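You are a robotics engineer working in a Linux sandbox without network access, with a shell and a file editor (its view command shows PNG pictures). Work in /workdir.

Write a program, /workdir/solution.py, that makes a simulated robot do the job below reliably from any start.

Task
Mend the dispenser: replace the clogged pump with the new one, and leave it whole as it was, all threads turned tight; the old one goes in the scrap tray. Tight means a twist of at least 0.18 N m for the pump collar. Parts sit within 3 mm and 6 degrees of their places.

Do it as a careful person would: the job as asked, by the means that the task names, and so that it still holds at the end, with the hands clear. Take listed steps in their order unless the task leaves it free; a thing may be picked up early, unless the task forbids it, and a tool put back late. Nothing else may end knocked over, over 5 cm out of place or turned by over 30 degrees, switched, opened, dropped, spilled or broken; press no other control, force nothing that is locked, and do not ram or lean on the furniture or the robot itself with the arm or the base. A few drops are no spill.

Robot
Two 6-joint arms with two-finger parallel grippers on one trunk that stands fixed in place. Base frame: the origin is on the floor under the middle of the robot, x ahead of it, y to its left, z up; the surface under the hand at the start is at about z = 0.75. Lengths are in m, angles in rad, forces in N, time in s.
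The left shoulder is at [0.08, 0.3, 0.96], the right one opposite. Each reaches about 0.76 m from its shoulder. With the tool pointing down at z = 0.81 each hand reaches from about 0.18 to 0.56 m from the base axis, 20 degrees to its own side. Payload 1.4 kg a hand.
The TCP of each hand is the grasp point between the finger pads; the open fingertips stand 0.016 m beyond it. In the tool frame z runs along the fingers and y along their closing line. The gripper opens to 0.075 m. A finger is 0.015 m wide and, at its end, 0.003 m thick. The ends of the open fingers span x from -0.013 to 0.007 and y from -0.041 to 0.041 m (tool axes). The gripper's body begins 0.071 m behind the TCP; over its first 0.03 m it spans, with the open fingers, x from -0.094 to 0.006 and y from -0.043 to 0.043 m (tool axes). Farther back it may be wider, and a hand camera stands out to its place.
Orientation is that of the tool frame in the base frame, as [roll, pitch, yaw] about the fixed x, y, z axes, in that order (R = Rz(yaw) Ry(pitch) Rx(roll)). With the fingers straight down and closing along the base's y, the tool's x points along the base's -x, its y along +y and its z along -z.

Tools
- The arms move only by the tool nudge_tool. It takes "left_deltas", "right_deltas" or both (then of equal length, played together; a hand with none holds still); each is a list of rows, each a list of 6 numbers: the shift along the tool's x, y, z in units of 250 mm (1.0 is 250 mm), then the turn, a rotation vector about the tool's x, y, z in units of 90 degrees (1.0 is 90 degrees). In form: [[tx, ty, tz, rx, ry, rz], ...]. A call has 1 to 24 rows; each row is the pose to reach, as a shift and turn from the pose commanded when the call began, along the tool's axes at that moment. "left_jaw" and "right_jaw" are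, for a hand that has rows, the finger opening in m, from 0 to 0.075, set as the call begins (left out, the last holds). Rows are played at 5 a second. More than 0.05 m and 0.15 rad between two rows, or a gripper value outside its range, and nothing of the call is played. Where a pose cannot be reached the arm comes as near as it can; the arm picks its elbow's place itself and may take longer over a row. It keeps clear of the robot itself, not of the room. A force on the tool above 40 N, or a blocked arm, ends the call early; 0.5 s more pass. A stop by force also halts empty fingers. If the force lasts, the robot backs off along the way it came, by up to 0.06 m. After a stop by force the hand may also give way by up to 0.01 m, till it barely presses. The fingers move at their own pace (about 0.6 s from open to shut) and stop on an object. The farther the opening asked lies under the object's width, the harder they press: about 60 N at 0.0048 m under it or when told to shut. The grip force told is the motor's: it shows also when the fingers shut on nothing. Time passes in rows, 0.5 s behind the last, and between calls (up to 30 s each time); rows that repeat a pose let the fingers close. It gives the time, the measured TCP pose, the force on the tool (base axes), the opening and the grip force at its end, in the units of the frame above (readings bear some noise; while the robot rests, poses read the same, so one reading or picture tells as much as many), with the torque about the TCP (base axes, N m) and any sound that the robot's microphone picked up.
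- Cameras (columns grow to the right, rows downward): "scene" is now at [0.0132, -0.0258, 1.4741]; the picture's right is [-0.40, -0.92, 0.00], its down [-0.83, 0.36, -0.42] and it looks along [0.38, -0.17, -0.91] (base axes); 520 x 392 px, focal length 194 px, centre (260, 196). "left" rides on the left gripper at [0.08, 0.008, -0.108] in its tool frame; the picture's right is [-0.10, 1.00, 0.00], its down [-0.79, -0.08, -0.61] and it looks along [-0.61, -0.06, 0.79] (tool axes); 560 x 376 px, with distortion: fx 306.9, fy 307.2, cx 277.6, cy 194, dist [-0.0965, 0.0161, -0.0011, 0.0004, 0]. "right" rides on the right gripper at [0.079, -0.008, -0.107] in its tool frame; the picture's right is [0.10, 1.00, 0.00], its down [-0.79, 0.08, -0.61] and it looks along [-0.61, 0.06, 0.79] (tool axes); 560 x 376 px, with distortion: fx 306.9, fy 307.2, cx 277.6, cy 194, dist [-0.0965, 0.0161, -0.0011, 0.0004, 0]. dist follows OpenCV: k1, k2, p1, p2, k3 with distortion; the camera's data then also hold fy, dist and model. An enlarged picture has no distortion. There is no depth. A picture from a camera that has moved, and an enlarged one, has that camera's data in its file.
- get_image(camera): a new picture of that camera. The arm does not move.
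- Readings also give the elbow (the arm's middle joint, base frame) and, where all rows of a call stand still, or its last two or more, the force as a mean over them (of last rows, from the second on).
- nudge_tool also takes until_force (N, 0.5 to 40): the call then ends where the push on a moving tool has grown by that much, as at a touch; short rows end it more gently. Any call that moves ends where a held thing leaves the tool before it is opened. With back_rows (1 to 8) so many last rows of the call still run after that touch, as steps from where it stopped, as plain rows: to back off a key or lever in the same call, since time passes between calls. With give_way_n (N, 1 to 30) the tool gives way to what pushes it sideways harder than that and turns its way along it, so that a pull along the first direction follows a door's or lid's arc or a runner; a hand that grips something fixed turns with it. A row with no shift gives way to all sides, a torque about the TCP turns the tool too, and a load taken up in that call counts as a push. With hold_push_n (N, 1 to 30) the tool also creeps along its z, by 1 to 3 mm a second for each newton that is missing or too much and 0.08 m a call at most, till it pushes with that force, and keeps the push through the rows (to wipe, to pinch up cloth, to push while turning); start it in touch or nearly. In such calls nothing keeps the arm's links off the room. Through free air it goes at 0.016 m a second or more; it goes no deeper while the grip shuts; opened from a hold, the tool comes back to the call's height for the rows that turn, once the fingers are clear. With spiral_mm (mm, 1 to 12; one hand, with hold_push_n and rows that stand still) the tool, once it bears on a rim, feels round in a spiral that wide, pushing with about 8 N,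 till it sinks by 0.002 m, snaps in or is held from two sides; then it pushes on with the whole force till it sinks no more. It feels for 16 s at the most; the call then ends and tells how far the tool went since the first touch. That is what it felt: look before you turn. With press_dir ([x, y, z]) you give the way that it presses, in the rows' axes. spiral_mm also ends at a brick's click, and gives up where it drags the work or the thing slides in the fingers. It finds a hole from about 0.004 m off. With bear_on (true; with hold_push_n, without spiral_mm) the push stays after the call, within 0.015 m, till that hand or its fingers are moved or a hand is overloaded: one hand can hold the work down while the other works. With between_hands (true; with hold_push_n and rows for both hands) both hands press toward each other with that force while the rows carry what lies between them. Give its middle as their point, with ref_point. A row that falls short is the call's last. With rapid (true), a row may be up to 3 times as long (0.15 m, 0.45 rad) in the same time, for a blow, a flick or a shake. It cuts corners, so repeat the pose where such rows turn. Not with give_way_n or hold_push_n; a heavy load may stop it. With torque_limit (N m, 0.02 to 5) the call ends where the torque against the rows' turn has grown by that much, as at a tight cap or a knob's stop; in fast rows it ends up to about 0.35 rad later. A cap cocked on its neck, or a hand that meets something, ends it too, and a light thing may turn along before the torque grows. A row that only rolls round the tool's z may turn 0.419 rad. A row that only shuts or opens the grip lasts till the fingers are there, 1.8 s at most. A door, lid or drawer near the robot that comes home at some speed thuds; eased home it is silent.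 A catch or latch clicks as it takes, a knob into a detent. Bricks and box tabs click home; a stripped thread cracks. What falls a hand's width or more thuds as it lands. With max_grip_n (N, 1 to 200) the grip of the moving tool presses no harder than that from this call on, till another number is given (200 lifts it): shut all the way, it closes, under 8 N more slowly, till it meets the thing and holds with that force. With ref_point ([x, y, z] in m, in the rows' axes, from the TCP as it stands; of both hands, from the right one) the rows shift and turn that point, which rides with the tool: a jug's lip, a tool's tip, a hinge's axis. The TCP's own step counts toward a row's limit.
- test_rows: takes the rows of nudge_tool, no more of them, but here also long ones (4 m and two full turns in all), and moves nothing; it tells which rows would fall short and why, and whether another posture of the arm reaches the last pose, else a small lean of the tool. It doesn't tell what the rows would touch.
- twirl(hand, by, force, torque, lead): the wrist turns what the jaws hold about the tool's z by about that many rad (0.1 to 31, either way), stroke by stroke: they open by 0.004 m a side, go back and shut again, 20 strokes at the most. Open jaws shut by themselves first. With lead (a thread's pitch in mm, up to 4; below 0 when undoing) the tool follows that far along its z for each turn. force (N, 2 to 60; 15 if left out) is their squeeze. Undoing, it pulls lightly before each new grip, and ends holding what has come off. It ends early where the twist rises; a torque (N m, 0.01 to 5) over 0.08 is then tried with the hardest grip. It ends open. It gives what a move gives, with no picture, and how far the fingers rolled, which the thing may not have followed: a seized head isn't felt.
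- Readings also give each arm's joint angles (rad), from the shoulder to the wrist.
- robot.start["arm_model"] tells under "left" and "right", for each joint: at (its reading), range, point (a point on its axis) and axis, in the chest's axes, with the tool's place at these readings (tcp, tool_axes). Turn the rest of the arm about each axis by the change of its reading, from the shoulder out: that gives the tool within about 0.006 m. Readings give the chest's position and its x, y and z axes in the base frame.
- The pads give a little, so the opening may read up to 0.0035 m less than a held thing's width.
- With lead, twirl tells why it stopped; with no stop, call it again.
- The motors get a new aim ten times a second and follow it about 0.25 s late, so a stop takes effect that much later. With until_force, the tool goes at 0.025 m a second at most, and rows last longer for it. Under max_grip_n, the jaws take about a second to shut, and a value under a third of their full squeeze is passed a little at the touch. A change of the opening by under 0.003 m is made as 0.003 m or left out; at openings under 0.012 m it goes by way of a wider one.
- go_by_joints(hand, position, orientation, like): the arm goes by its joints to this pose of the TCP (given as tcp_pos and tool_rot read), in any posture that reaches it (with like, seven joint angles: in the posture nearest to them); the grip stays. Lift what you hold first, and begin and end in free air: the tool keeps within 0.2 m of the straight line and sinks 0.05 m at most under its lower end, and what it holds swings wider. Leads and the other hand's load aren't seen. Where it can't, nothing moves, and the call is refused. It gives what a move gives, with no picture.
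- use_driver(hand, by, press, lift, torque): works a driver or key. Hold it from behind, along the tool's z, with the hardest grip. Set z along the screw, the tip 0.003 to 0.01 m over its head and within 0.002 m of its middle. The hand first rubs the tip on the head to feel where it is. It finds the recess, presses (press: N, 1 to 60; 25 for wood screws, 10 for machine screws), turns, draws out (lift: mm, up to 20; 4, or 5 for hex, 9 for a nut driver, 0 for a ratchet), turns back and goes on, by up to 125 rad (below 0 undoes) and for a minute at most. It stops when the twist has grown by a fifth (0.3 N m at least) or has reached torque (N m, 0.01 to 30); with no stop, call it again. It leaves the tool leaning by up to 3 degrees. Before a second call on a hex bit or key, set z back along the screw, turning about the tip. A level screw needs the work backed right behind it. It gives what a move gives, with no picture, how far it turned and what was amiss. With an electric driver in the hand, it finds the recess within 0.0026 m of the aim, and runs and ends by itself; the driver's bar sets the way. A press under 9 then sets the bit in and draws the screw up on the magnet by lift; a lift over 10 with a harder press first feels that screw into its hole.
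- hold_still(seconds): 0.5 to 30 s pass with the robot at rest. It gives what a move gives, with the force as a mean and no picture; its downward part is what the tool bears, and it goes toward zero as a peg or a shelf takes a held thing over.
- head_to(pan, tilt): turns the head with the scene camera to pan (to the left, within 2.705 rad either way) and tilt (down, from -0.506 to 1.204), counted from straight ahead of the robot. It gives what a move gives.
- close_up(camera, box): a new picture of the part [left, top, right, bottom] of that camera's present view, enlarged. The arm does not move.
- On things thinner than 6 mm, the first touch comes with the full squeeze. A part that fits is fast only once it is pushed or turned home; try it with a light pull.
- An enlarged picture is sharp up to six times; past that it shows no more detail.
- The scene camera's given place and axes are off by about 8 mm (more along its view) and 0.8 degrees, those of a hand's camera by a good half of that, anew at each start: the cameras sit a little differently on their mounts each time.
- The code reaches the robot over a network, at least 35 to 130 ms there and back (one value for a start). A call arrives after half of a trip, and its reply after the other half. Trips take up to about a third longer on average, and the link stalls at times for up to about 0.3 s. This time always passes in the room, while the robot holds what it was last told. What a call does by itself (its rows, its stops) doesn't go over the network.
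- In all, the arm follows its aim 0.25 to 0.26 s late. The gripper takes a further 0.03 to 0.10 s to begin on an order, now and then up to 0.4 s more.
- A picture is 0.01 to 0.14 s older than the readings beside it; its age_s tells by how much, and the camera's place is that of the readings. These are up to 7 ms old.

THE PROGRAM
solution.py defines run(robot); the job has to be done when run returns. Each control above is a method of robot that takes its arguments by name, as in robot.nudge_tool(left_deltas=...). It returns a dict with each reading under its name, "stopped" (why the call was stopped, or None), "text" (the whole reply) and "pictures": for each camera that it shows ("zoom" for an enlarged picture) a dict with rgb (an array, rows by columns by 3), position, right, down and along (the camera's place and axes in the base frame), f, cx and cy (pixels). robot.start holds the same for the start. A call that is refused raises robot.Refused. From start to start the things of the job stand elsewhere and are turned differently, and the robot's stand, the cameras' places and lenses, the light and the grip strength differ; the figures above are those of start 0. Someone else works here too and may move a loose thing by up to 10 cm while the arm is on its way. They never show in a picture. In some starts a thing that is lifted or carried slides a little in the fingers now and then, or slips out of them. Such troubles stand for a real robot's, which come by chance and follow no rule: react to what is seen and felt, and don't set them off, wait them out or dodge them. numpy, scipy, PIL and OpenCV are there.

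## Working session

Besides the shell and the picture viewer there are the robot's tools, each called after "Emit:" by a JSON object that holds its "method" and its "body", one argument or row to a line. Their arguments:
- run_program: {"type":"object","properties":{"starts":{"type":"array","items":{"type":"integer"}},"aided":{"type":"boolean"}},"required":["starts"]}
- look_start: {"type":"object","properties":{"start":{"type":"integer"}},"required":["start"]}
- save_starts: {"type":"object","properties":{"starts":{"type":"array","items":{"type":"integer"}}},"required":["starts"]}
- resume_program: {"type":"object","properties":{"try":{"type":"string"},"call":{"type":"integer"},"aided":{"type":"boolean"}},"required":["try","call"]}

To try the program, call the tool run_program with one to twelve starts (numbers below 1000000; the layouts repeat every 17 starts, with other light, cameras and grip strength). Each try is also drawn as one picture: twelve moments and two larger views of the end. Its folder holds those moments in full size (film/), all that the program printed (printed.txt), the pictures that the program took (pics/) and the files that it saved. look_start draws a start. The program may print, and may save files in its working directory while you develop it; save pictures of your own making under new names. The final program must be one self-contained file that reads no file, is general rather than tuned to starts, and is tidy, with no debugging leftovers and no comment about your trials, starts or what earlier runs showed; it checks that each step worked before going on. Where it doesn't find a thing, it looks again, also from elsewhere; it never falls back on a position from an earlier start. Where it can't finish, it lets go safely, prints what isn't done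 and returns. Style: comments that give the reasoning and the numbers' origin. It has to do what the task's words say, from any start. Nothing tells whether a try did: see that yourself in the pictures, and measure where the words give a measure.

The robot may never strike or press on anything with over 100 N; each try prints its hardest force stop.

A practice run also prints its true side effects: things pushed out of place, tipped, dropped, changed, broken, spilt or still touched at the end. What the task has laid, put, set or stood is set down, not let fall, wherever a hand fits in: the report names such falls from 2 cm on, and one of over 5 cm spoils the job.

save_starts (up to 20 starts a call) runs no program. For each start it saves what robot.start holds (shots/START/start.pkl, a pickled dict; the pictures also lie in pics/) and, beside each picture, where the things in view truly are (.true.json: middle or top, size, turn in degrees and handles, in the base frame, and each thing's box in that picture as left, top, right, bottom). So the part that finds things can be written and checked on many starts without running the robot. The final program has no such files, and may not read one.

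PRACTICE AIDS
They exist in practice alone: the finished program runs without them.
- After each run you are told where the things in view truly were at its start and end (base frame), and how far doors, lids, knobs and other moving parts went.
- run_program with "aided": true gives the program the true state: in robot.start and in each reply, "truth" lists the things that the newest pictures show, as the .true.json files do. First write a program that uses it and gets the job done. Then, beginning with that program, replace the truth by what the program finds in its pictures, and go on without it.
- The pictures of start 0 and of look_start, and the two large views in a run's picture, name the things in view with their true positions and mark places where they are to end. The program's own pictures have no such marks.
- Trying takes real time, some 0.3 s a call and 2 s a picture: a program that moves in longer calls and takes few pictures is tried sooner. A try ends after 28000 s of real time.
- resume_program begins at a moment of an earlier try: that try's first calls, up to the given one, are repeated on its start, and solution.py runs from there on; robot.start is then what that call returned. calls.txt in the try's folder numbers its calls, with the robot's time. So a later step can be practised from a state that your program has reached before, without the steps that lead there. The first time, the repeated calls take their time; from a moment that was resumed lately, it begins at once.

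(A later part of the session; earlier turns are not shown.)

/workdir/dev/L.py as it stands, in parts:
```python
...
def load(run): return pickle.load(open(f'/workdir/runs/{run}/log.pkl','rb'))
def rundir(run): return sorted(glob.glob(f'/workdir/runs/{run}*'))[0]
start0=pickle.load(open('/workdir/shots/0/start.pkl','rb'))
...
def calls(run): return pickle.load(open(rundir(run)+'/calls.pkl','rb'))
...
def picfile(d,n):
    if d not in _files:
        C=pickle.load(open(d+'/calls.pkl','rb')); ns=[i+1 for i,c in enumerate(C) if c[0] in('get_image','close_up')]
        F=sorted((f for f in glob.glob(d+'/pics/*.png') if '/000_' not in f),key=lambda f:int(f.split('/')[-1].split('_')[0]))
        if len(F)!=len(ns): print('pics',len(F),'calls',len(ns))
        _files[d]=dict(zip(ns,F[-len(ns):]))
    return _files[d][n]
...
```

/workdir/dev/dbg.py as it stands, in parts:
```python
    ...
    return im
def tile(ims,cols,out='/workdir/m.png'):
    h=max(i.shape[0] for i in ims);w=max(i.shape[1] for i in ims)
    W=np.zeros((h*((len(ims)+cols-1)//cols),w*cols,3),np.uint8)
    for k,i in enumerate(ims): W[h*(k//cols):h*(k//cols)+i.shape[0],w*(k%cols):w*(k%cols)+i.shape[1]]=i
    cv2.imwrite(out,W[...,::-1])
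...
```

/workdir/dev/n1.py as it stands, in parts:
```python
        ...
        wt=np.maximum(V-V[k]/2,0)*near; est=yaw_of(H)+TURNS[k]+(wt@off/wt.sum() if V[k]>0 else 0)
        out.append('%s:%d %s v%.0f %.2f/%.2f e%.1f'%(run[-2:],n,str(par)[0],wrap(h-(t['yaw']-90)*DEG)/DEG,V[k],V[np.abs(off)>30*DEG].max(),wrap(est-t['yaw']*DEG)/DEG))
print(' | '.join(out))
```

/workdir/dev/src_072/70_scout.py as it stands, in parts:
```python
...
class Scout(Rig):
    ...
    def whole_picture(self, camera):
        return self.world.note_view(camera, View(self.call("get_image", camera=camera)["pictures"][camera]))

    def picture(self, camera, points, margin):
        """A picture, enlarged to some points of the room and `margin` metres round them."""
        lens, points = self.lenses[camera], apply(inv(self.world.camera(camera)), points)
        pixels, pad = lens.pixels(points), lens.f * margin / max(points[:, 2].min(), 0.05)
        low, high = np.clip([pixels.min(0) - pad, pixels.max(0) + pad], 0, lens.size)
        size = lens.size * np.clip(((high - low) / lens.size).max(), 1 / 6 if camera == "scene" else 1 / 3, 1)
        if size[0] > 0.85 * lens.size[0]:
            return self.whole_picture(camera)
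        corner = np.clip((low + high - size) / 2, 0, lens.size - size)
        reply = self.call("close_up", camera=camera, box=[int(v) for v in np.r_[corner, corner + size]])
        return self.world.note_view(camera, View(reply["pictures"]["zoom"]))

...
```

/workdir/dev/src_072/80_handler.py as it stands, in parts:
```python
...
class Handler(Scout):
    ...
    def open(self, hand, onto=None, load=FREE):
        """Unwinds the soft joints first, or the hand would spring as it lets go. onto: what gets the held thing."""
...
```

```bash
cd /workdir && sed -n 1,360p src/85_mender.py
```

```text
# ------------------------------------------------------------------ mender

class Mender(Handler):
    """The job. The right hand steadies the bottle from the side, the left one works from above.

    What is still to do follows from where each part is, so after any trouble
    the robot can stand back, look at the table anew and go on."""

    STACK = "new pump", "collar", "head", "cover"
    PITCH, THREAD = 0.003, 0.009  # m that the collar rises in a turn, and in all till it is free
    # N m as read. The wrist's friction reads up to 0.15, so at TIGHT the collar has 0.3 and more.
    BITES, TIGHT = 0.17, 0.45
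    # Heights (m) of a part's foot over the bottle's at which it is lined up:
    # just clear of what it goes over or into, and just above the narrowest place.
    GATES = {"new pump": (0.133, 0.075), "collar": (0.168, 0.131), "head": (0.162,), "cover": (0.175, 0.112)}

    def __init__(self, robot):
        super().__init__(robot)
        self.seats = {name: shift(z=z) for name, z in SEAT.items()}
        self.home, self.steadied, self.fitted, self.searches = None, False, set(), Counter()

    def on_bottle(self, name):
        return self.world.parent(name) == "bottle"

    def rise(self):
        """Straight up, as nothing is known yet of what stands round the hands."""
        for hand in HANDS:
            self.move(hand, tool(self.world.place(hand) + 0.085 * UP, 0, 12 * DEG), load=FREE)

    def look_round(self, name):
        """Searches for a lost thing with the hands' cameras, from more places each time. Tells whether it was found."""
        for hand, T in islice(self.lookouts(self.world.place(name)), 2 + self.searches[name]):
            self.travel(hand, T, jaw=0.075)
            found = self.locate(hand, self.whole_picture(hand), name)
            self.rest(hand)
            if found:
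                return True
        return False

    def survey(self):
        """Stands back and looks for what is not where it was: from the head, and else with the hands' cameras."""
        world = self.world
        for hand in HANDS:
            self.rest(hand)
        overview = self.table_picture()
        for name in world.things:
            if world.parent(name) is None and (name in self.astray or not self.see("scene", name)):
                self.astray.add(name)
                world.lose(name, world.pose(name))
        lost = [name for name in world.things if name in self.astray]
        for name in lost:
            self.searches[name] += 1  # if it is lost a second time, the head's camera may have erred
            if self.searches[name] > 1 or "pump" in name:
                self.fallen.add(name)
            if self.searches[name] % 2 and self.locate("scene", overview, name):
                continue
            # The mending can go on without the old pump.
            if not (self.look_round(name) or self.locate("scene", overview, name) or name == "old pump"):
                raise Trouble(f"the {name} is not to be seen")
        self.space.chart(overview)
        if "spares" in lost and world.parent("new pump") == "spares":
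            # The head's camera errs by up to 3 cm, too much to work beside that tray. A close look mends most of it.
            with suppress(NoRoom):
                self.approach("left", "new pump", self.choose_grip(["left"], "new pump")[1])
            self.rest("left")
            self.space.chart(overview)

    def strip(self, *names):
        """Sees to it that these parts are on the table."""
        for name in names:
            if self.on_bottle(name):
                self.take_off(name)
            if self.world.held("left") == name:
                self.park("left")

    def proceed(self):
        world = self.world
        if world.parent("old pump") in ("bottle", "right"):
            self.strip("cover", "head", "collar")
            self.scrap_old_pump()
        if "bottle" in self.fallen and "head" in self.fitted:
            # The jolt may have swung the head, whose nozzle can't be made out through the cover.
            self.fitted.discard("cover")
            self.strip("cover")
            self.steady()
            self.aim_nozzle()
        self.fallen.discard("bottle")
        for name in self.STACK:
            if name not in self.fitted:
                self.fit(name)
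        self.rest("left")
        self.release()
        self.rest("right")
        if not self.at_home(0.01):
            self.carry_home()
            self.rest("right")
        self.check_snap()
        if "old pump" in self.astray:
            raise Trouble("the old pump is not to be seen")
        if world.parent("old pump") != "scrap":  # it fell on the way there
            self.scrap_old_pump()

    def fit(self, name):
        if name != "collar" or not self.on_bottle(name):
            self.put_on(name)
        if name == "collar":
            self.screw_on()
        if name == "head":
            self.aim_nozzle()
        if not self.sits_right(name):
            if name == "collar":  # it may be cocked on the thread
                self.unscrew()
            raise Trouble(f"the {name} does not sit right")
        self.world.put(name, "bottle", self.seats[name], World.SEATED)
        self.fitted.add(name)

    def withdraw(self):
        """Takes the hands off the work. They keep the parts that they carry."""
        self.steadied = False
        for hand in HANDS:
            with suppress(Trouble):
                self.feel(hand)
            with suppress(Trouble):
                if self.world.held(hand) == "bottle":
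                    self.park(hand)
                elif self.world.held(hand):
                    self.lift(hand)
                elif self.fingers_at[hand]:
                    self.open(hand)
                    self.back_off(hand)
                # Up first, as something may now stand beside the hand.
                above = shift(z=0.06) @ self.world.pose(hand)
                if above[2, 3] < 0.95 and self.space.room(hand, [above], self.world.width(hand)) > 0:
                    self.edge_to(hand, above)
                self.rest(hand)

    def let_go(self, hand):
        """Puts down what a hand still has: properly if it can be, else as low as the hand gets where it is."""
        with suppress(Trouble):
            return self.park(hand)
        name = self.world.held(hand)
        if name:
            T = resting(name, self.world.pose(name))
            with suppress(Trouble):
                self.lower(hand, self.holding(hand, T), 0.04)
            self.open(hand)
            self.astray.add(name)
            self.fallen.add(name)
            self.back_off(hand)

    def work(self):
        """Goes on after each trouble, till the same one has come four times or there were twelve in all."""
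        troubles = Counter()
        while max(troubles.values(), default=0) < 4 and sum(troubles.values()) < 12:
            try:
                if not troubles:
                    self.rise()
                self.survey()
                # A part that twice wouldn't go where it should is taken afresh.
                if max(troubles.values(), default=0) == 2 and self.world.held("left") in ("cover", "head", "collar"):
                    self.let_go("left")
                    self.survey()
                self.proceed()
                break
            except (Trouble, ValueError) as trouble:  # the latter from a search or a fit that had nothing to go by
                print(f"{trouble}; looking again")
                troubles[str(trouble)] += 1
                self.withdraw()
        for hand in filter(self.world.held, HANDS):
            with suppress(Trouble):
                self.let_go(hand)
                self.rest(hand)
        undone = [f"the {name} is not fitted" for name in self.STACK if name not in self.fitted]
        if self.world.parent("old pump") != "scrap":
            undone.append("the old pump was not seen in the scrap tray")
        if not self.at_home(0.04):
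            undone.append("the dispenser is not back in its place")
        print("not done: " + "; ".join(undone) if undone else "the dispenser is mended")

    # The bottle

    def holder(self, T, heading):
        """The steadying grip: the fingertips end short of the bottle's middle, out of the left hand's way."""
        return shift(*-0.011 * toward(heading)) @ grip_frame("bottle", T, heading, FLAT * DEG)

    def work_spot(self, clear_of=None):
        """Where the bottle should stand for both hands to work on it, turned to the holder's heading there."""
        world, space = self.world, self.space
        now, family = world.pose("bottle"), world.family("bottle")
        # Both arms are at their ease a little left of the middle, with the holder pointing away from its shoulder.
        cost = lambda xy, heading: 0.06 * norm(np.subtract(xy, (0.35, 0.07))) + 0.015 * abs(wrap(heading - 35 * DEG))
        options = [(cost(xy, heading), standing(xy, heading)) for heading in np.arange(12.5, 55, 7.5) * DEG
                   for xy in lattice(np.arange(0.33, 0.43, 0.01), np.arange(-0.02, 0.2, 0.01)).reshape(-1, 2)]
        stay = 0.006 if self.home is None else 0.02  # what it is worth not to carry it, and not to carry it again
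        options += [(cost(now[:2, 3], yaw_of(T)) - stay, T) for T in (now @ spin(k * np.pi / 2) for k in range(4))]
        if clear_of:
            options = [(cost, T) for cost, T in options if norm(T[:3, 3] - world.place(clear_of)) > 0.1]
        obstacles = space.obstacles([*family, *HANDS])

        def worth(T):
            room = space.footing("bottle", T, obstacles) + 0.01 * (norm((T - now)[:3, 3]) < MM)
            ahead = world.chains["left"].ahead(T[:3, 3])
            needs = [("left", tool(apply(T, z * UP), ahead + 30 * DEG, lean * DEG))
                     for z, lean in ((0.19, 0), (0.27, 25))]
            needs += [("right", back(self.holder(T, yaw_of(T)), way)) for way in (0, 0.035)]
            for hand, pose in needs:
                if room > -3 * MM:
                    room = min(room, space.room(hand, [pose], 0.075, [*family, *HANDS]))
            return room

        return best(options, worth, -3 * MM, "there is no place where both hands can work on the bottle")

    def take_bottle(self, hand, goal):
        self.take(hand, "bottle", goal)
        if self.home is None:
            self.home = self.world.pose("bottle")
        self.world.gripped(hand, "bottle")

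    def carry_bottle(self, ends):
        """Takes the bottle to one of some (cost, frame) places, with whichever hand can."""
        hand, goal, end = self.choose_grip(HANDS, "bottle", ends)
        self.take_bottle(hand, goal)
        self.lift(hand)
        self.set_down(hand, end)
        if hand == "left":
            self.rest(hand)

    def carry_to(self, spot):
        self.carry_bottle([(0, spot @ spin(k * np.pi / 2)) for k in range(4)])

    def at_home(self, within):
        """Whether the bottle is where it stood; a turn counts by how far it moves points 5 cm from the axis."""
        way = np.eye(4) if self.home is None else inv(self.home) @ self.world.pose("bottle")
        return norm(untwist(way) * np.repeat([1, 0.05], 3)) < within

    def carry_home(self):
        """Back to where it stood; if the hand has no room there, well within the 5 cm and 30 degrees allowed."""
        offsets = [np.zeros(3)] + [0.02 * toward(angle) for angle in np.arange(0, 360, 60) * DEG]
        self.carry_bottle([(norm(offset) + 0.06 * abs(turn), shift(*offset) @ self.home @ spin(turn))
                           for offset in offsets for turn in (0, -14 * DEG, 14 * DEG)])

    def steady(self):
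        """The right hand holds the bottle at the work spot."""
        if self.steadied:
            return
        world, spot = self.world, self.work_spot()
        askew = lambda: wrap(yaw_of(world.pose("bottle")) - yaw_of(spot), np.pi / 2)
        if norm(spot[:3, 3] - world.place("bottle")) > MM or abs(askew()) > DEG:
            self.carry_to(spot)
        T = world.pose("bottle")
        self.take_bottle("right", self.holder(T, yaw_of(spot) + askew()))
        self.steadied = True
        # About 5 N, with its own weight, keep it down when parts are pulled off.
        self.bear("right", 0.8 * self.WIND_UP / world.chains["right"].softness(world.pose("right")) * UP)
        world.rests("bottle", standing(T[:3, 3]))
        world.loosen("right rest", doubt(2, 2, 1, 1))
        self.must_see("right", "bottle")

    def release(self):
        if self.steadied:
            self.steadied = False
            self.open("right")
            self.back_off("right")

    # Taking apart

    def pull(self, most):
        """Pulls the left hand up, ever harder up to `most` newtons. Tells whether it came away."""
        start = self.world.pose("left")
        for force in range(3, most + 1, 3):
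            self.move("left", shift(z=2 * MM) @ start, load=-force * UP, pace=0.008)
            if self.world.place("left")[2] > start[2, 3] + 0.007:
                return True
        self.bear("left", FREE)
        return False

    def close_looks(self, name, tried):
        """Yields fits to close pictures of a part, aslant to its axis, from headings that are added to `tried`."""
        world, opening = self.world, GRIPS[name].opening
        for _ in range(4):
            T = world.pose(name)
            if tried or norm(world.place("left") - T[:3, 3]) > 0.09:
                goals = [grip_frame(name, T, heading, 12 * DEG) for heading in np.arange(0, 360, 15) * DEG]
                again = lambda goal: sum(0.01 * (1 + np.cos(angles_of(goal)[0] - old)) ** 2 for old in tried)
                options = [(self.awkward("left", goal) + again(goal) + 0.03 * abs(goal[:3, 1] @ T[:3, 2]), goal)
                           for goal in goals]
                goal = best(options, lambda goal: self.grip_room("left", name, back(goal, 0.03)))
                self.travel("left", self.stance("left", goal, opening, 0.06), jaw=opening)
            self.must_see("left", name, margin=0.035)  # first with all that it sits on
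            tried.append(angles_of(world.pose("left"))[0])
            yield self.must_see("left", name, around=world.skin(name), margin=0.02)

    def find_attitude(self, name):
        """Sees from close by which way up a fallen part rests; from afar its ends look alike."""
        world, centred = self.world, inv(waist(name))
        for fit in self.close_looks(name, []):
            there = standing((world.pose(name) @ waist(name))[:2, 3], yaw_of(world.pose(name)))
            T = self.choose("left", name, [(fit.view, None, resting(name, there @ turn @ centred), doubt(3, 1, 1, 6))
                                           for turn in attitudes(name)])
            if T is None:
                continue
            world.rests(name, T)
            wrong = name == "cover" and self.space.cover_reversed("left", fit.view)
            if wrong:
                world.rehang(name, None, waist(name) @ tip(np.pi) @ centred)
            if wrong is not None:
                break
        if abs(world.pose(name)[2, 2]) > 0.5:  # on its side it is less plain, so it is looked at again once it stands
            self.fallen.discard(name)

    def find_nozzle(self, tried=None):
        """Looks at the head, from other sides if need be, till it is plain where its nozzle points. Returns the fit."""
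        world = self.world
        for fit in self.close_looks("head", [] if tried is None else tried):
            turn = nozzle_turn(fit.view, inv(world.camera("left")) @ world.pose("head"))
            if turn is not None:
                world.rehang("head", world.parent("head"), spin(turn))
                return fit
        raise Trouble("the head's nozzle is not to be seen")

    def take_off(self, name):
        world = self.world
        self.steady()
        if name == "collar":
            return self.unscrew()
        if name == "head":  # it turns at a touch, but its place is with the nozzle over a side of the bottle
            self.find_nozzle()
            turn = yaw_of(world.between("bottle", "head"))
            self.seats["head"] = shift(z=SEAT["head"]) @ spin(turn - wrap(turn, np.pi / 2))
        self.take("left", name, self.choose_grip(["left"], name)[1])
        world.gripped("left", name)
        start = world.pose("left")
        if not self.pull(21):
            world.rehang(name, "bottle")
            raise Trouble(f"the {name} does not come off")
        self.lift("left", start)

    def over_bottle(self, z, heading):
        """The frame on the bottle's axis for what the left hand holds, with the hand at this heading."""
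        return self.facing("left", self.world.pose("bottle") @ shift(z=z), heading)

    def way_down(self, hand):
        """The handiest attitude in which the hand, at heading 0, can put its thing on the table.

        Returns the frames in which it is let go and in which it comes to rest. It may have to tip the last
        14 degrees by itself, or to drop by a few millimetres where the fingertips stand out under it."""
        name = self.world.held(hand)
        upright, own = self.facing(hand, np.eye(4), 0), skin(hand_bulk(np.eye(4), GRIPS[name].opening))
        for tilt in rest_tilts(name):
            ways = []
            for side, off in lattice([1, -1], np.arange(-14, 15, 2) * DEG).reshape(-1, 2):
                T = resting(name, tip(side * tilt + off) @ upright)
                lean, low = angles_of(self.holding(hand, T))[1], apply(self.holding(hand, T), own)[:, 2].min()
                drop = max(TABLE_Z + 2 * MM - low, 0)
                if drop < 0.012 and lean > -40 * DEG:
                    settled = tip(side * tilt) @ (spin(side * HEAD_ROLL) if 0 < tilt < np.pi else upright)
                    ways.append((drop + 0.02 * abs(off), shift(z=drop) @ T, resting(name, settled)))
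            if ways:
```

```bash
cd /workdir && awk '{print $1,$2,$4}' runs/072_start163/calls.txt | awk '{printf "%s:%s:%s ", $1,$2,substr($3,1,5)} NR%12==0{print ""}' | sed -n 18,42p; ls runs/072_start163/pics | wc -l;  ls runs/072_start163/pics | grep png | sed -n 95,170p | tr '\n' ' '
```

```text
205:286.7:nudge 206:286.8:close 207:287.8:nudge 208:288.5:nudge 209:289.5:nudge 210:294.5:nudge 211:295.2:nudge 212:296.2:nudge 213:297.5:nudge 214:298.3:nudge 215:299.2:nudge 216:304.2:nudge 
217:304.3:close 218:305.5:nudge 219:310.5:nudge 220:311.5:nudge 221:312.4:nudge 222:314.6:nudge 223:314.7:close 224:315.6:nudge 225:322.4:nudge 226:322.7:close 227:323.8:nudge 228:324.8:nudge 
229:325.8:nudge 230:326.7:nudge 231:327.7:nudge 232:328.7:nudge 233:329.6:nudge 234:330.6:nudge 235:331.4:nudge 236:331.5:close 237:331.7:test_ 238:333.6:nudge 239:333.7:close 240:337.1:nudge 
241:339.4:nudge 242:340.4:nudge 243:340.5:test_ 244:342.5:nudge 245:344.3:nudge 246:344.4:close 247:346.8:nudge 248:346.8:close 249:348.0:nudge 250:348.0:close 251:349.1:nudge 252:349.9:nudge 
253:350.9:nudge 254:352.0:nudge 255:353.2:nudge 256:353.3:close 257:354.2:nudge 258:355.0:nudge 259:355.8:nudge 260:356.5:nudge 261:358.1:nudge 262:358.9:nudge 263:359.6:nudge 264:360.6:nudge 
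265:360.7:test_ 266:362.6:nudge 267:368.8:nudge 268:370.1:nudge 269:370.9:nudge 270:371.7:nudge 271:372.8:head_ 272:372.8:get_i 273:372.9:close 274:373.0:close 275:373.2:close 276:373.6:close 
277:374.0:close 278:374.2:close 279:374.3:close 280:375.2:nudge 281:381.1:nudge 282:382.1:nudge 283:382.2:close 284:384.5:nudge 285:384.6:close 286:386.3:nudge 287:386.4:close 288:387.4:nudge 
289:388.1:nudge 290:388.9:nudge 291:389.9:nudge 292:391.0:nudge 293:392.0:nudge 294:392.1:close 295:393.0:nudge 296:393.8:nudge 297:394.9:nudge 298:395.6:nudge 299:397.2:nudge 300:398.0:nudge 
301:398.8:nudge 302:399.9:nudge 303:400.0:test_ 304:401.9:nudge 305:408.1:nudge 306:409.4:nudge 307:410.2:nudge 308:411.0:nudge 309:412.1:head_ 310:412.1:get_i 311:412.2:close 312:412.3:close 
313:412.4:close 314:412.6:close 315:412.8:close 316:413.0:close 317:413.1:close 318:414.0:nudge 319:420.0:nudge 320:420.9:nudge 321:421.0:close 322:423.4:nudge 323:423.4:close 324:425.2:nudge 
325:425.3:close 326:426.9:nudge 327:427.9:nudge 328:428.9:nudge 329:430.1:nudge 330:430.1:close 331:431.2:nudge 332:432.0:nudge 333:432.8:nudge 334:433.7:nudge 335:435.4:nudge 336:439.0:nudge 
337:439.2:close 338:440.4:nudge 339:445.5:nudge 340:445.6:close 341:445.8:close 342:449.0:nudge 343:449.1:close 344:450.0:nudge 345:450.8:nudge 346:450.9:get_i 347:452.0:nudge 348:453.0:nudge 
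349:453.9:nudge 350:454.9:nudge 351:455.9:nudge 352:456.8:nudge 353:457.6:nudge 354:458.5:nudge 355:459.4:nudge 356:460.4:nudge 357:460.5:test_ 358:462.4:nudge 359:463.4:nudge 360:463.5:close 
361:473.9:nudge 362:479.7:nudge 363:480.5:nudge 364:480.5:close 365:487.3:nudge 366:487.4:close 367:488.5:nudge 368:488.6:close 369:489.5:nudge 370:490.3:nudge 371:491.2:nudge 372:492.4:nudge 
373:493.4:nudge 374:493.4:close 375:494.4:nudge 376:495.1:nudge 377:495.9:nudge 378:497.8:nudge 379:500.1:nudge 380:500.2:close 381:503.6:nudge 382:503.6:close 383:505.6:nudge 384:505.7:close 
385:506.9:nudge 386:507.0:close 387:508.0:nudge 388:508.8:nudge 389:509.7:nudge 390:510.6:nudge 391:512.4:nudge 392:513.4:nudge 393:513.5:close 394:514.4:nudge 395:516.2:nudge 396:519.4:nudge 
397:519.4:close 398:524.0:nudge 399:524.1:close 400:525.0:nudge 401:525.1:close 402:525.6:close 403:527.0:nudge 404:527.8:nudge 405:528.6:nudge 406:529.4:nudge 407:529.4:close 408:529.6:close 
409:531.0:nudge 410:531.8:nudge 411:532.6:nudge 412:533.4:nudge 413:535.7:nudge 414:535.8:close 415:536.4:close 416:537.5:nudge 417:538.3:nudge 418:539.0:nudge 419:539.8:nudge 420:539.9:close 
421:540.1:close 422:541.1:nudge 423:541.8:nudge 424:542.6:nudge 425:543.4:nudge 426:544.4:nudge 427:545.3:nudge 428:546.3:nudge 429:547.1:nudge 430:548.0:nudge 431:549.0:nudge 432:550.0:nudge 
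433:550.9:nudge 434:551.9:nudge 435:552.9:nudge 436:553.9:nudge 437:554.8:nudge 438:555.8:nudge 439:556.8:nudge 440:557.7:nudge 441:558.7:nudge 442:559.7:nudge 443:559.7:close 444:560.9:nudge 
445:561.9:nudge 446:561.9:test_ 447:563.9:nudge 448:563.9:close 449:564.6:close 450:565.3:close 451:565.9:close 452:571.1:nudge 453:571.2:close 454:573.1:nudge 455:573.1:close 456:574.5:nudge 
457:574.5:close 458:575.4:nudge 459:576.4:nudge 460:577.4:nudge 461:578.3:nudge 462:578.4:close 463:579.3:nudge 464:580.1:nudge 465:581.3:nudge 466:583.1:nudge 467:583.1:close 468:588.3:nudge 
469:588.3:close 470:589.2:nudge 471:589.3:close 472:590.0:close 473:591.3:nudge 474:592.1:nudge 475:592.1:close 476:592.4:close 477:593.4:nudge 478:594.2:nudge 479:595.0:nudge 480:595.7:nudge 
481:597.5:nudge 482:597.5:close 483:597.8:get_i 484:598.8:nudge 485:599.6:nudge 486:600.4:nudge 487:601.1:nudge 488:601.2:close 489:601.5:get_i 490:602.4:nudge 491:603.2:nudge 492:604.2:nudge 
493:605.1:nudge 494:606.1:nudge 495:607.1:nudge 496:607.2:close 497:608.6:nudge 498:609.8:nudge 499:610.6:nudge 500:611.5:nudge 501:611.6:test_ 502:613.6:nudge 503:617.7:nudge 504:617.8:close 
432
402_zoom.png 405_zoom.png 407_zoom.png 413_zoom.png 419_zoom.png 421_zoom.png 423_zoom.png 425_zoom.png 433_zoom.png 437_zoom.png 439_zoom.png 441_zoom.png 442_zoom.png 447_zoom.png 448_zoom.png 454_zoom.png 455_zoom.png 460_zoom.png 461_zoom.png 484_zoom.png 489_zoom.png 490_zoom.png 491_zoom.png 492_zoom.png 495_zoom.png 497_zoom.png 499_zoom.png 504_zoom.png 509_zoom.png 511_zoom.png 513_zoom.png 514_zoom.png 517_zoom.png 518_zoom.png 524_zoom.png 525_left.png 530_zoom.png 532_left.png 539_zoom.png 547_zoom.png 549_zoom.png 555_zoom.png 571_zoom.png 586_zoom.png 603_zoom.png 618_zoom.png 634_zoom.png 649_zoom.png 665_zoom.png 680_zoom.png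 692_zoom.png 693_zoom.png 694_zoom.png 695_zoom.png 697_zoom.png 698_zoom.png 700_zoom.png 702_zoom.png 708_zoom.png 712_zoom.png 714_zoom.png 718_zoom.png 719_zoom.png 724_zoom.png 725_zoom.png 737_zoom.png 743_zoom.png 744_zoom.png 746_zoom.png 748_zoom.png 753_zoom.png 762_zoom.png 763_zoom.png 765_zoom.png 766_zoom.png 768_zoom.png 
```

```bash
cd /workdir && cat > /tmp/fin.py <<'EOF'
# pictures of a final-build run by call number
import sys,glob,cv2,numpy as np
def pf(run,n):
    d=sorted(glob.glob(f'/workdir/runs/{run}*'))[0]
    L=[l.split() for l in open(d+'/calls.txt')]
    ns=[int(l[0]) for l in L if l[3] in('get_image','close_up')]
    F=sorted((f for f in glob.glob(d+'/pics/*.png') if '/000_' not in f),key=lambda f:int(f.split('/')[-1].split('_')[0]))
    assert len(F)==len(ns),(len(F),len(ns))
    k=min(range(len(ns)),key=lambda i:abs(ns[i]-n-.1)); return F[k],ns[k]
ims=[];sc=float(sys.argv[2]);cols=int(sys.argv[1])
for a in sys.argv[3:]:
    run,n=a.split(':'); f,n=pf(run,int(n)); im=cv2.imread(f); im=(255*(im/255.)**.7).astype(np.uint8); im=cv2.resize(im,None,fx=sc,fy=sc,interpolation=cv2.INTER_AREA)
    cv2.putText(im,'%s:%d %s'%(run[-8:],n,f.split('_')[-1][:-4]),(3,im.shape[0]-5),0,.38,(0,255,255),1,cv2.LINE_AA); ims.append(im)
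h=max(i.shape[0] for i in ims);w=max(i.shape[1] for i in ims)
W=np.zeros((h*((len(ims)+cols-1)//cols),w*cols,3),np.uint8)
for k,i in enumerate(ims): W[h*(k//cols):h*(k//cols)+i.shape[0],w*(k%cols):w*(k%cols)+i.shape[1]]=i
cv2.imwrite('/workdir/m.png',W)
EOF
R=072_start163; python3 /tmp/fin.py 3 0.75 $R:248 $R:250 $R:256 $R:285 $R:287 $R:294 $R:323 $R:325 $R:330; sed -n 360,520p src/85_mender.py
```

```text
            if ways:
                return min(ways, key=lambda way: way[0])[1:]
        raise NoRoom(f"the {name} can't be put down as it is held")

    def park(self, hand):
        """Puts the held thing on the table: the bottle close by, a part where it can be taken again beside that."""
        world, space, name = self.world, self.space, self.world.held(hand)
        bottle, (released, settled) = world.place("bottle"), self.way_down(hand)
        places = lattice(np.arange(0.25, 0.52, 0.015), np.arange(-0.1, 0.55, 0.015)).reshape(-1, 2)
        places = places[norm(places - world.chains["left"].base[:2]) < 0.46]  # its reach, pointing down
        # The cover is tall, so it goes farther off and leaves the near room to the others.
        aside = {"bottle": 0, "cover": 0.27, "old pump": -0.14}.get(name, 0.14)
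        options = [(0.05 * norm(xy - bottle[:2] - [0, aside]) + 0.02 * (aside > 0 and xy[1] < bottle[1] + 0.06)
                    + 2 * MM * abs(off), (xy, world.chains[hand].ahead(xy) + off))
                   for xy in places for off in np.arange(-120, 121, 20) * DEG]
        obstacles = space.obstacles(world.family(hand))
        to_grip = shift(*-self.holding(hand, released)[:2, 3])
        at = lambda option, T: standing(*option, z=0) @ to_grip @ T

        def worth(option):
            T, grip = at(option, settled), self.holding(hand, at(option, released))
            room = space.footing(name, T, obstacles)
            if room >= 0:
                room = min(room, self.grip_room(hand, name, grip, 0.06 if aside else 0.02))
            if room >= 0 and tumbled(T):  # it has to be set right from there
                grips = [grip_frame(name, T, *way) for cost, *way in ways_to_right(name, T, True) if not cost]
                room = min(room, max(self.grip_room(self.hand_for(name), name, grip, skip=HANDS) for grip in grips))
            return room

        option = best(options, worth, 0, f"there is no room to put the {name} down")
        self.set_down(hand, at(option, released), at(option, settled))

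    @staticmethod
    def hand_for(name):
        return "right" if name == "old pump" else "left"

    def scrap_old_pump(self):
        world = self.world
        if world.held("right") != "old pump":
            self.rest("left")
            self.release()
            self.fetch("old pump")

        def lying(place, z=0.0):
            """The pump in the tray, on its flange and the end of its tube, the hand on top but for a roll."""
            x, y, turn, roll = place
            pump = shift(z=z) @ world.pose("scrap") @ lying_in_scrap(x, y, turn)
            fingers = world.between("old pump", "right")[:3, 2]
            return pump @ spin(roll - bearing(fingers))

        # The tray's floor is 183 by 113 mm: these places leave 10 mm or more round the pump.
        places = [(x, y, end + skew * DEG, roll * DEG) for x in (-0.012, 0, 0.012) for end in (0, np.pi)
                  for y, skew in ((0, 0), (0, 15), (0, -15), (0, 30), (0, -30), (0.022, 0), (-0.022, 0))
                  for roll in (0, -15, 15)]
        hand_at = lambda place, z=0.0: self.holding("right", lying(place, z))
        options = [(np.abs([x, y, wrap(turn, np.pi), roll]) @ [0.15, 0.1, 0.005, 0.02]
                    + self.awkward("right", hand_at((x, y, turn, roll))), (x, y, turn, roll))
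                   for x, y, turn, roll in places]
        worth = lambda place: self.space.room("right", [hand_at(place, z) for z in (0.012, 0.06)],
                                              GRIPS["old pump"].opening, ["scrap"])
        place = best(options, worth, -3 * MM, "the scrap tray is out of reach")
        self.bring("right", lying(place, 0.06))
        # Only one end of the tray is in view from here, and this far out the hand may be 4 cm off.
        view, T = self.picture("right", world.skin("scrap"), 0.03), world.pose("scrap")
        suspects = [(view, None, T @ shift(x, y), doubt(7, 0.3, 0.1, 3))
                    for x in np.arange(-3, 4) * 0.015 for y in (-0.02, 0, 0.02)]
        if self.choose("right", "scrap", suspects, self.SURE) is None:
            self.astray.add("scrap")
            raise Trouble("the scrap tray is not where it was")
        self.bring("right", lying(place, 0.025))
        self.see("right", "scrap")
        if abs(self.lower("right", hand_at(place))) > 0.01:
            raise Trouble("the old pump does not rest in the scrap tray")
        self.feel("right")
        self.open("right", "scrap")
        self.back_off("right")
        self.move("right", back(world.pose("right"), 0.03))
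        if self.choose("right", "old pump", self.in_scrap("right")) is None:
            world.rehang("old pump", None)
            self.astray.add("old pump")
            raise Trouble("the old pump is not to be seen in the scrap tray")
        self.check_scrap()
        self.rest("right")

    # The collar's thread

    def at_collar(self, heading):
        """The pads end 6 mm ahead of the TCP, so the collar is kept a little behind it."""
        return grip_frame("collar", self.world.pose("collar"), heading, 0) @ shift(x=1.5 * MM)

    def round_collar(self, start, end, load=None):
        """Turns the hand about the collar's axis. The readings' error changes on the way, so that is given in parts."""
        headings = np.linspace(start, end, int(abs(end - start) / (30 * DEG)) + 2)[1:]
        self.move("left", *map(self.at_collar, headings), load=load)

    def stroke(self):
        """The headings between which the left hand can turn the collar without meeting the right one."""
        ahead = self.world.chains["left"].ahead(self.world.place("collar"))
        headings = ahead + np.arange(-120, 121, 5) * DEG
        rooms = np.array([self.space.room("left", [self.at_collar(heading)], GRIPS["collar"].opening,
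                                          self.world.family("bottle")) for heading in headings])
        runs = np.cumsum(rooms < min(4 * MM, rooms.max() / 2))
        free = headings[runs == runs[rooms.argmax()]][1:]
        if len(free) < 6:
            raise Trouble("there is no room to turn the collar")
        return free[0], free[-1]

    def regrip(self, start, heading):
        self.open("left")
        self.round_collar(start, heading, FREE)
        self.see("left", "collar", around=self.world.skin("collar"), margin=0.03)
        self.settle("left", self.at_collar(heading), 1.5 * MM)
        self.shut("left", "collar")

    def wind(self, angle):
        """Takes in that the collar was turned by this much, to the left."""
        parent, T = self.world.things["collar"]
        self.world.things["collar"] = parent, shift(z=self.PITCH * angle / (2 * np.pi)) @ T
        self.world.loosen("collar", doubt(0, 0.4, 0, 0))

    def unscrew(self):
        first, last = self.stroke()
        self.take("left", "collar", self.at_collar(first))
        for _ in range(int(5 * 2 * np.pi / (last - first))):  # the thread has about three turns
            self.wind(last - first)
            self.round_collar(first, last)
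            grip = self.world.between("left", "collar")
            if self.pull(6):
                self.world.put("collar", "left", grip, doubt(1.5, 2, 2, 1))
                self.world.gripped("left", "collar")
                return self.lift("left")
            self.regrip(last, first)
        raise Trouble("the collar does not come off")

    # Putting together

    def pick(self, hand, name, goal):
        self.take(hand, name, goal)
        self.world.gripped(hand, name)
        self.lift(hand)

    def repark(self, name):
        """Takes a part however it can be taken, and sets it where there is room."""
        hand, goal, _ = self.choose_grip(HANDS, name, anyhow=True)
        self.pick(hand, name, goal)
        self.park(hand)
        self.rest(hand)

    def make_room(self, name):
        """One step toward a grip on a part in a tight place: the holder, the part or its neighbour goes."""
        world = self.world
        self.rest("left")
        if self.steadied:
            self.release()
            return self.rest("right")
        try:
            self.repark(name)
        except NoRoom:
            others = [other for other in ("bottle", *self.STACK) if other != name and world.parent(other) is None]
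            other = min(others, key=lambda other: norm(world.place(other) - world.place(name)))
            if world.held("left") or world.held("right") or norm(world.place(other) - world.place(name)) > 0.12:
```

View /workdir/m.png

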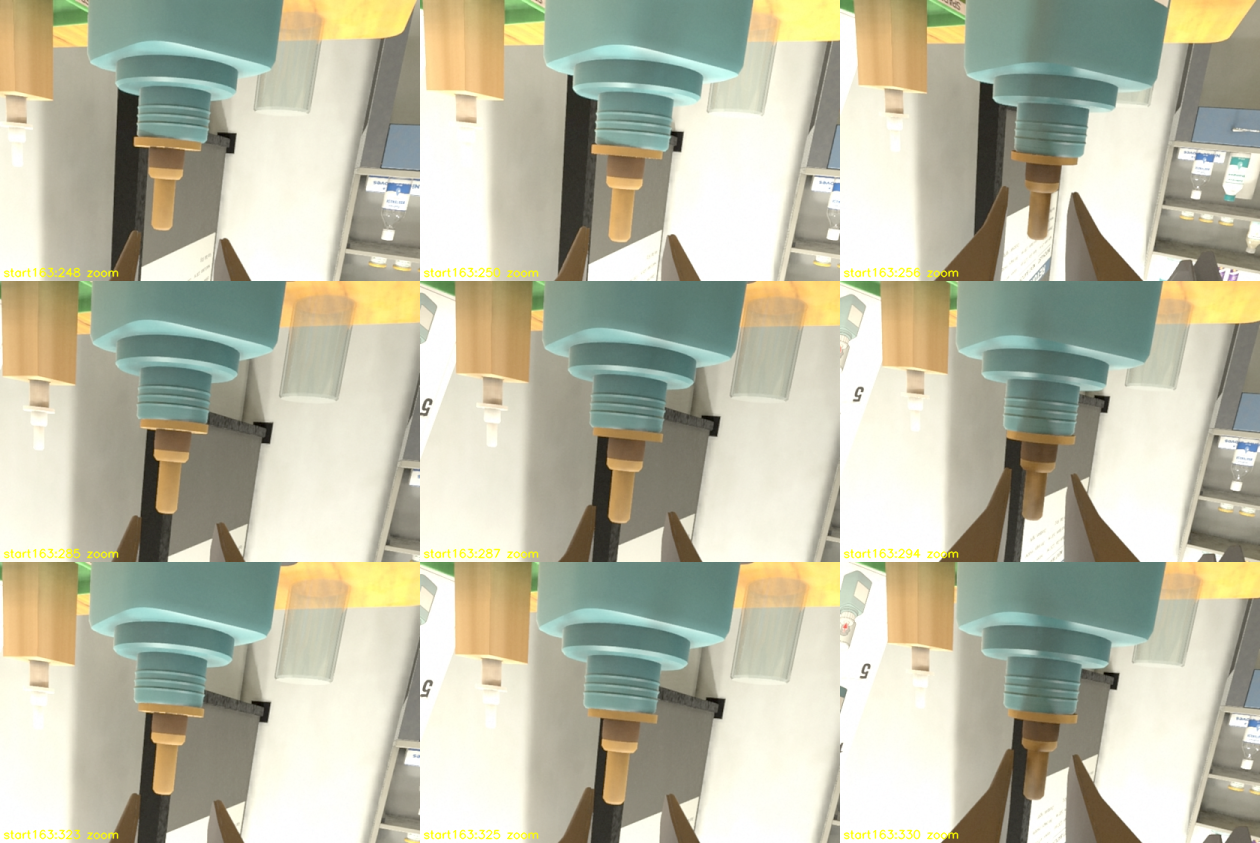

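```bash
cd /workdir && for r in runs/06[0-9]_* runs/07*; do grep -h "looking again" $r/printed.txt 2>/dev/null | sed "s|^|${r#runs/}: |" | cut -c1-130; done | tail -60; echo; grep -l "jaws read" runs/*/printed.txt | while read f; do grep -h "jaws read" $f | sed "s|^|$f: |" | cut -c1-120; done
```

```text
060_start116: slipped (injected); looking again
061_start118: the head's nozzle is not to be seen; looking again
061_start121: the collar is not where it was; looking again
061_start122: the jaws read 0 mm on the bottle; looking again
061_start122: the head is not where it was; looking again
061_start122: the head's nozzle is not to be seen; looking again
061_start124: the head is not where it was; looking again
061_start124: the head is not to be seen; looking again
061_start124: the head is not to be seen; looking again
061_start124: the head is not to be seen; looking again
061_start124: the head is not to be seen; looking again
061_start126: the left hand was stopped: stopped in row 24 (left hand): the held thing left the tool; the commanded pose is now th
061_start126: the left hand was stopped: stopped in row 11 (left hand): the held thing left the tool; the commanded pose is now th
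061_start126: the right hand was stopped: stopped in row 10 (right hand): the held thing left the tool; the commanded pose is now 
061_start126: the bottle is not to be seen; looking again
061_start126: there is no place where both hands can work on the bottle; looking again
061_start126: the bottle is not where it was; looking again
061_start126: the bottle is not where it was; looking again
061_start126: the bottle is not where it was; looking again
061_start126: the bottle is not where it was; looking again
065_start122: the bottle is not turned as it seemed; looking again
070_start129: the head is not where it was; looking again
070_start133: the head is not where it was; looking again
070_start133: the left hand was stopped: stopped in row 7 (left hand): the held thing left the tool; the commanded pose is now the
070_start138: the collar is not where it was; looking again
071_start146: the cover is not where it was; looking again
071_start150: the bottle slipped out of the left hand; looking again
071_start151: the head does not sit right; looking again
072_start153: there is no room at the bottle; looking again
072_start156: the right hand was stopped: stopped in row 14 (right hand): the held thing left the tool; the commanded pose is now 
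072_start158: the cover is not where it was; looking again
072_start161: the right hand has no way in; looking again
072_start161: the new pump does not sit right; looking again
072_start163: the jaws read 13 mm on the old pump; looking again
072_start163: the jaws read 13 mm on the old pump; looking again

runs/020_start0/printed.txt: the jaws read 58 mm on the bottle; looking again
runs/020_start1/printed.txt: the jaws read 30 mm on the head; looking again
runs/020_start1/printed.txt: the jaws read 30 mm on the head; looking again
runs/020_start2/printed.txt: the jaws read 59 mm on the bottle; looking again
runs/021_start5/printed.txt: the jaws read 13 mm on the new pump; looking again
runs/061_start122/printed.txt: the jaws read 0 mm on the bottle; looking again
runs/072_start163/printed.txt: the jaws read 13 mm on the old pump; looking again
runs/072_start163/printed.txt: the jaws read 13 mm on the old pump; looking again
```

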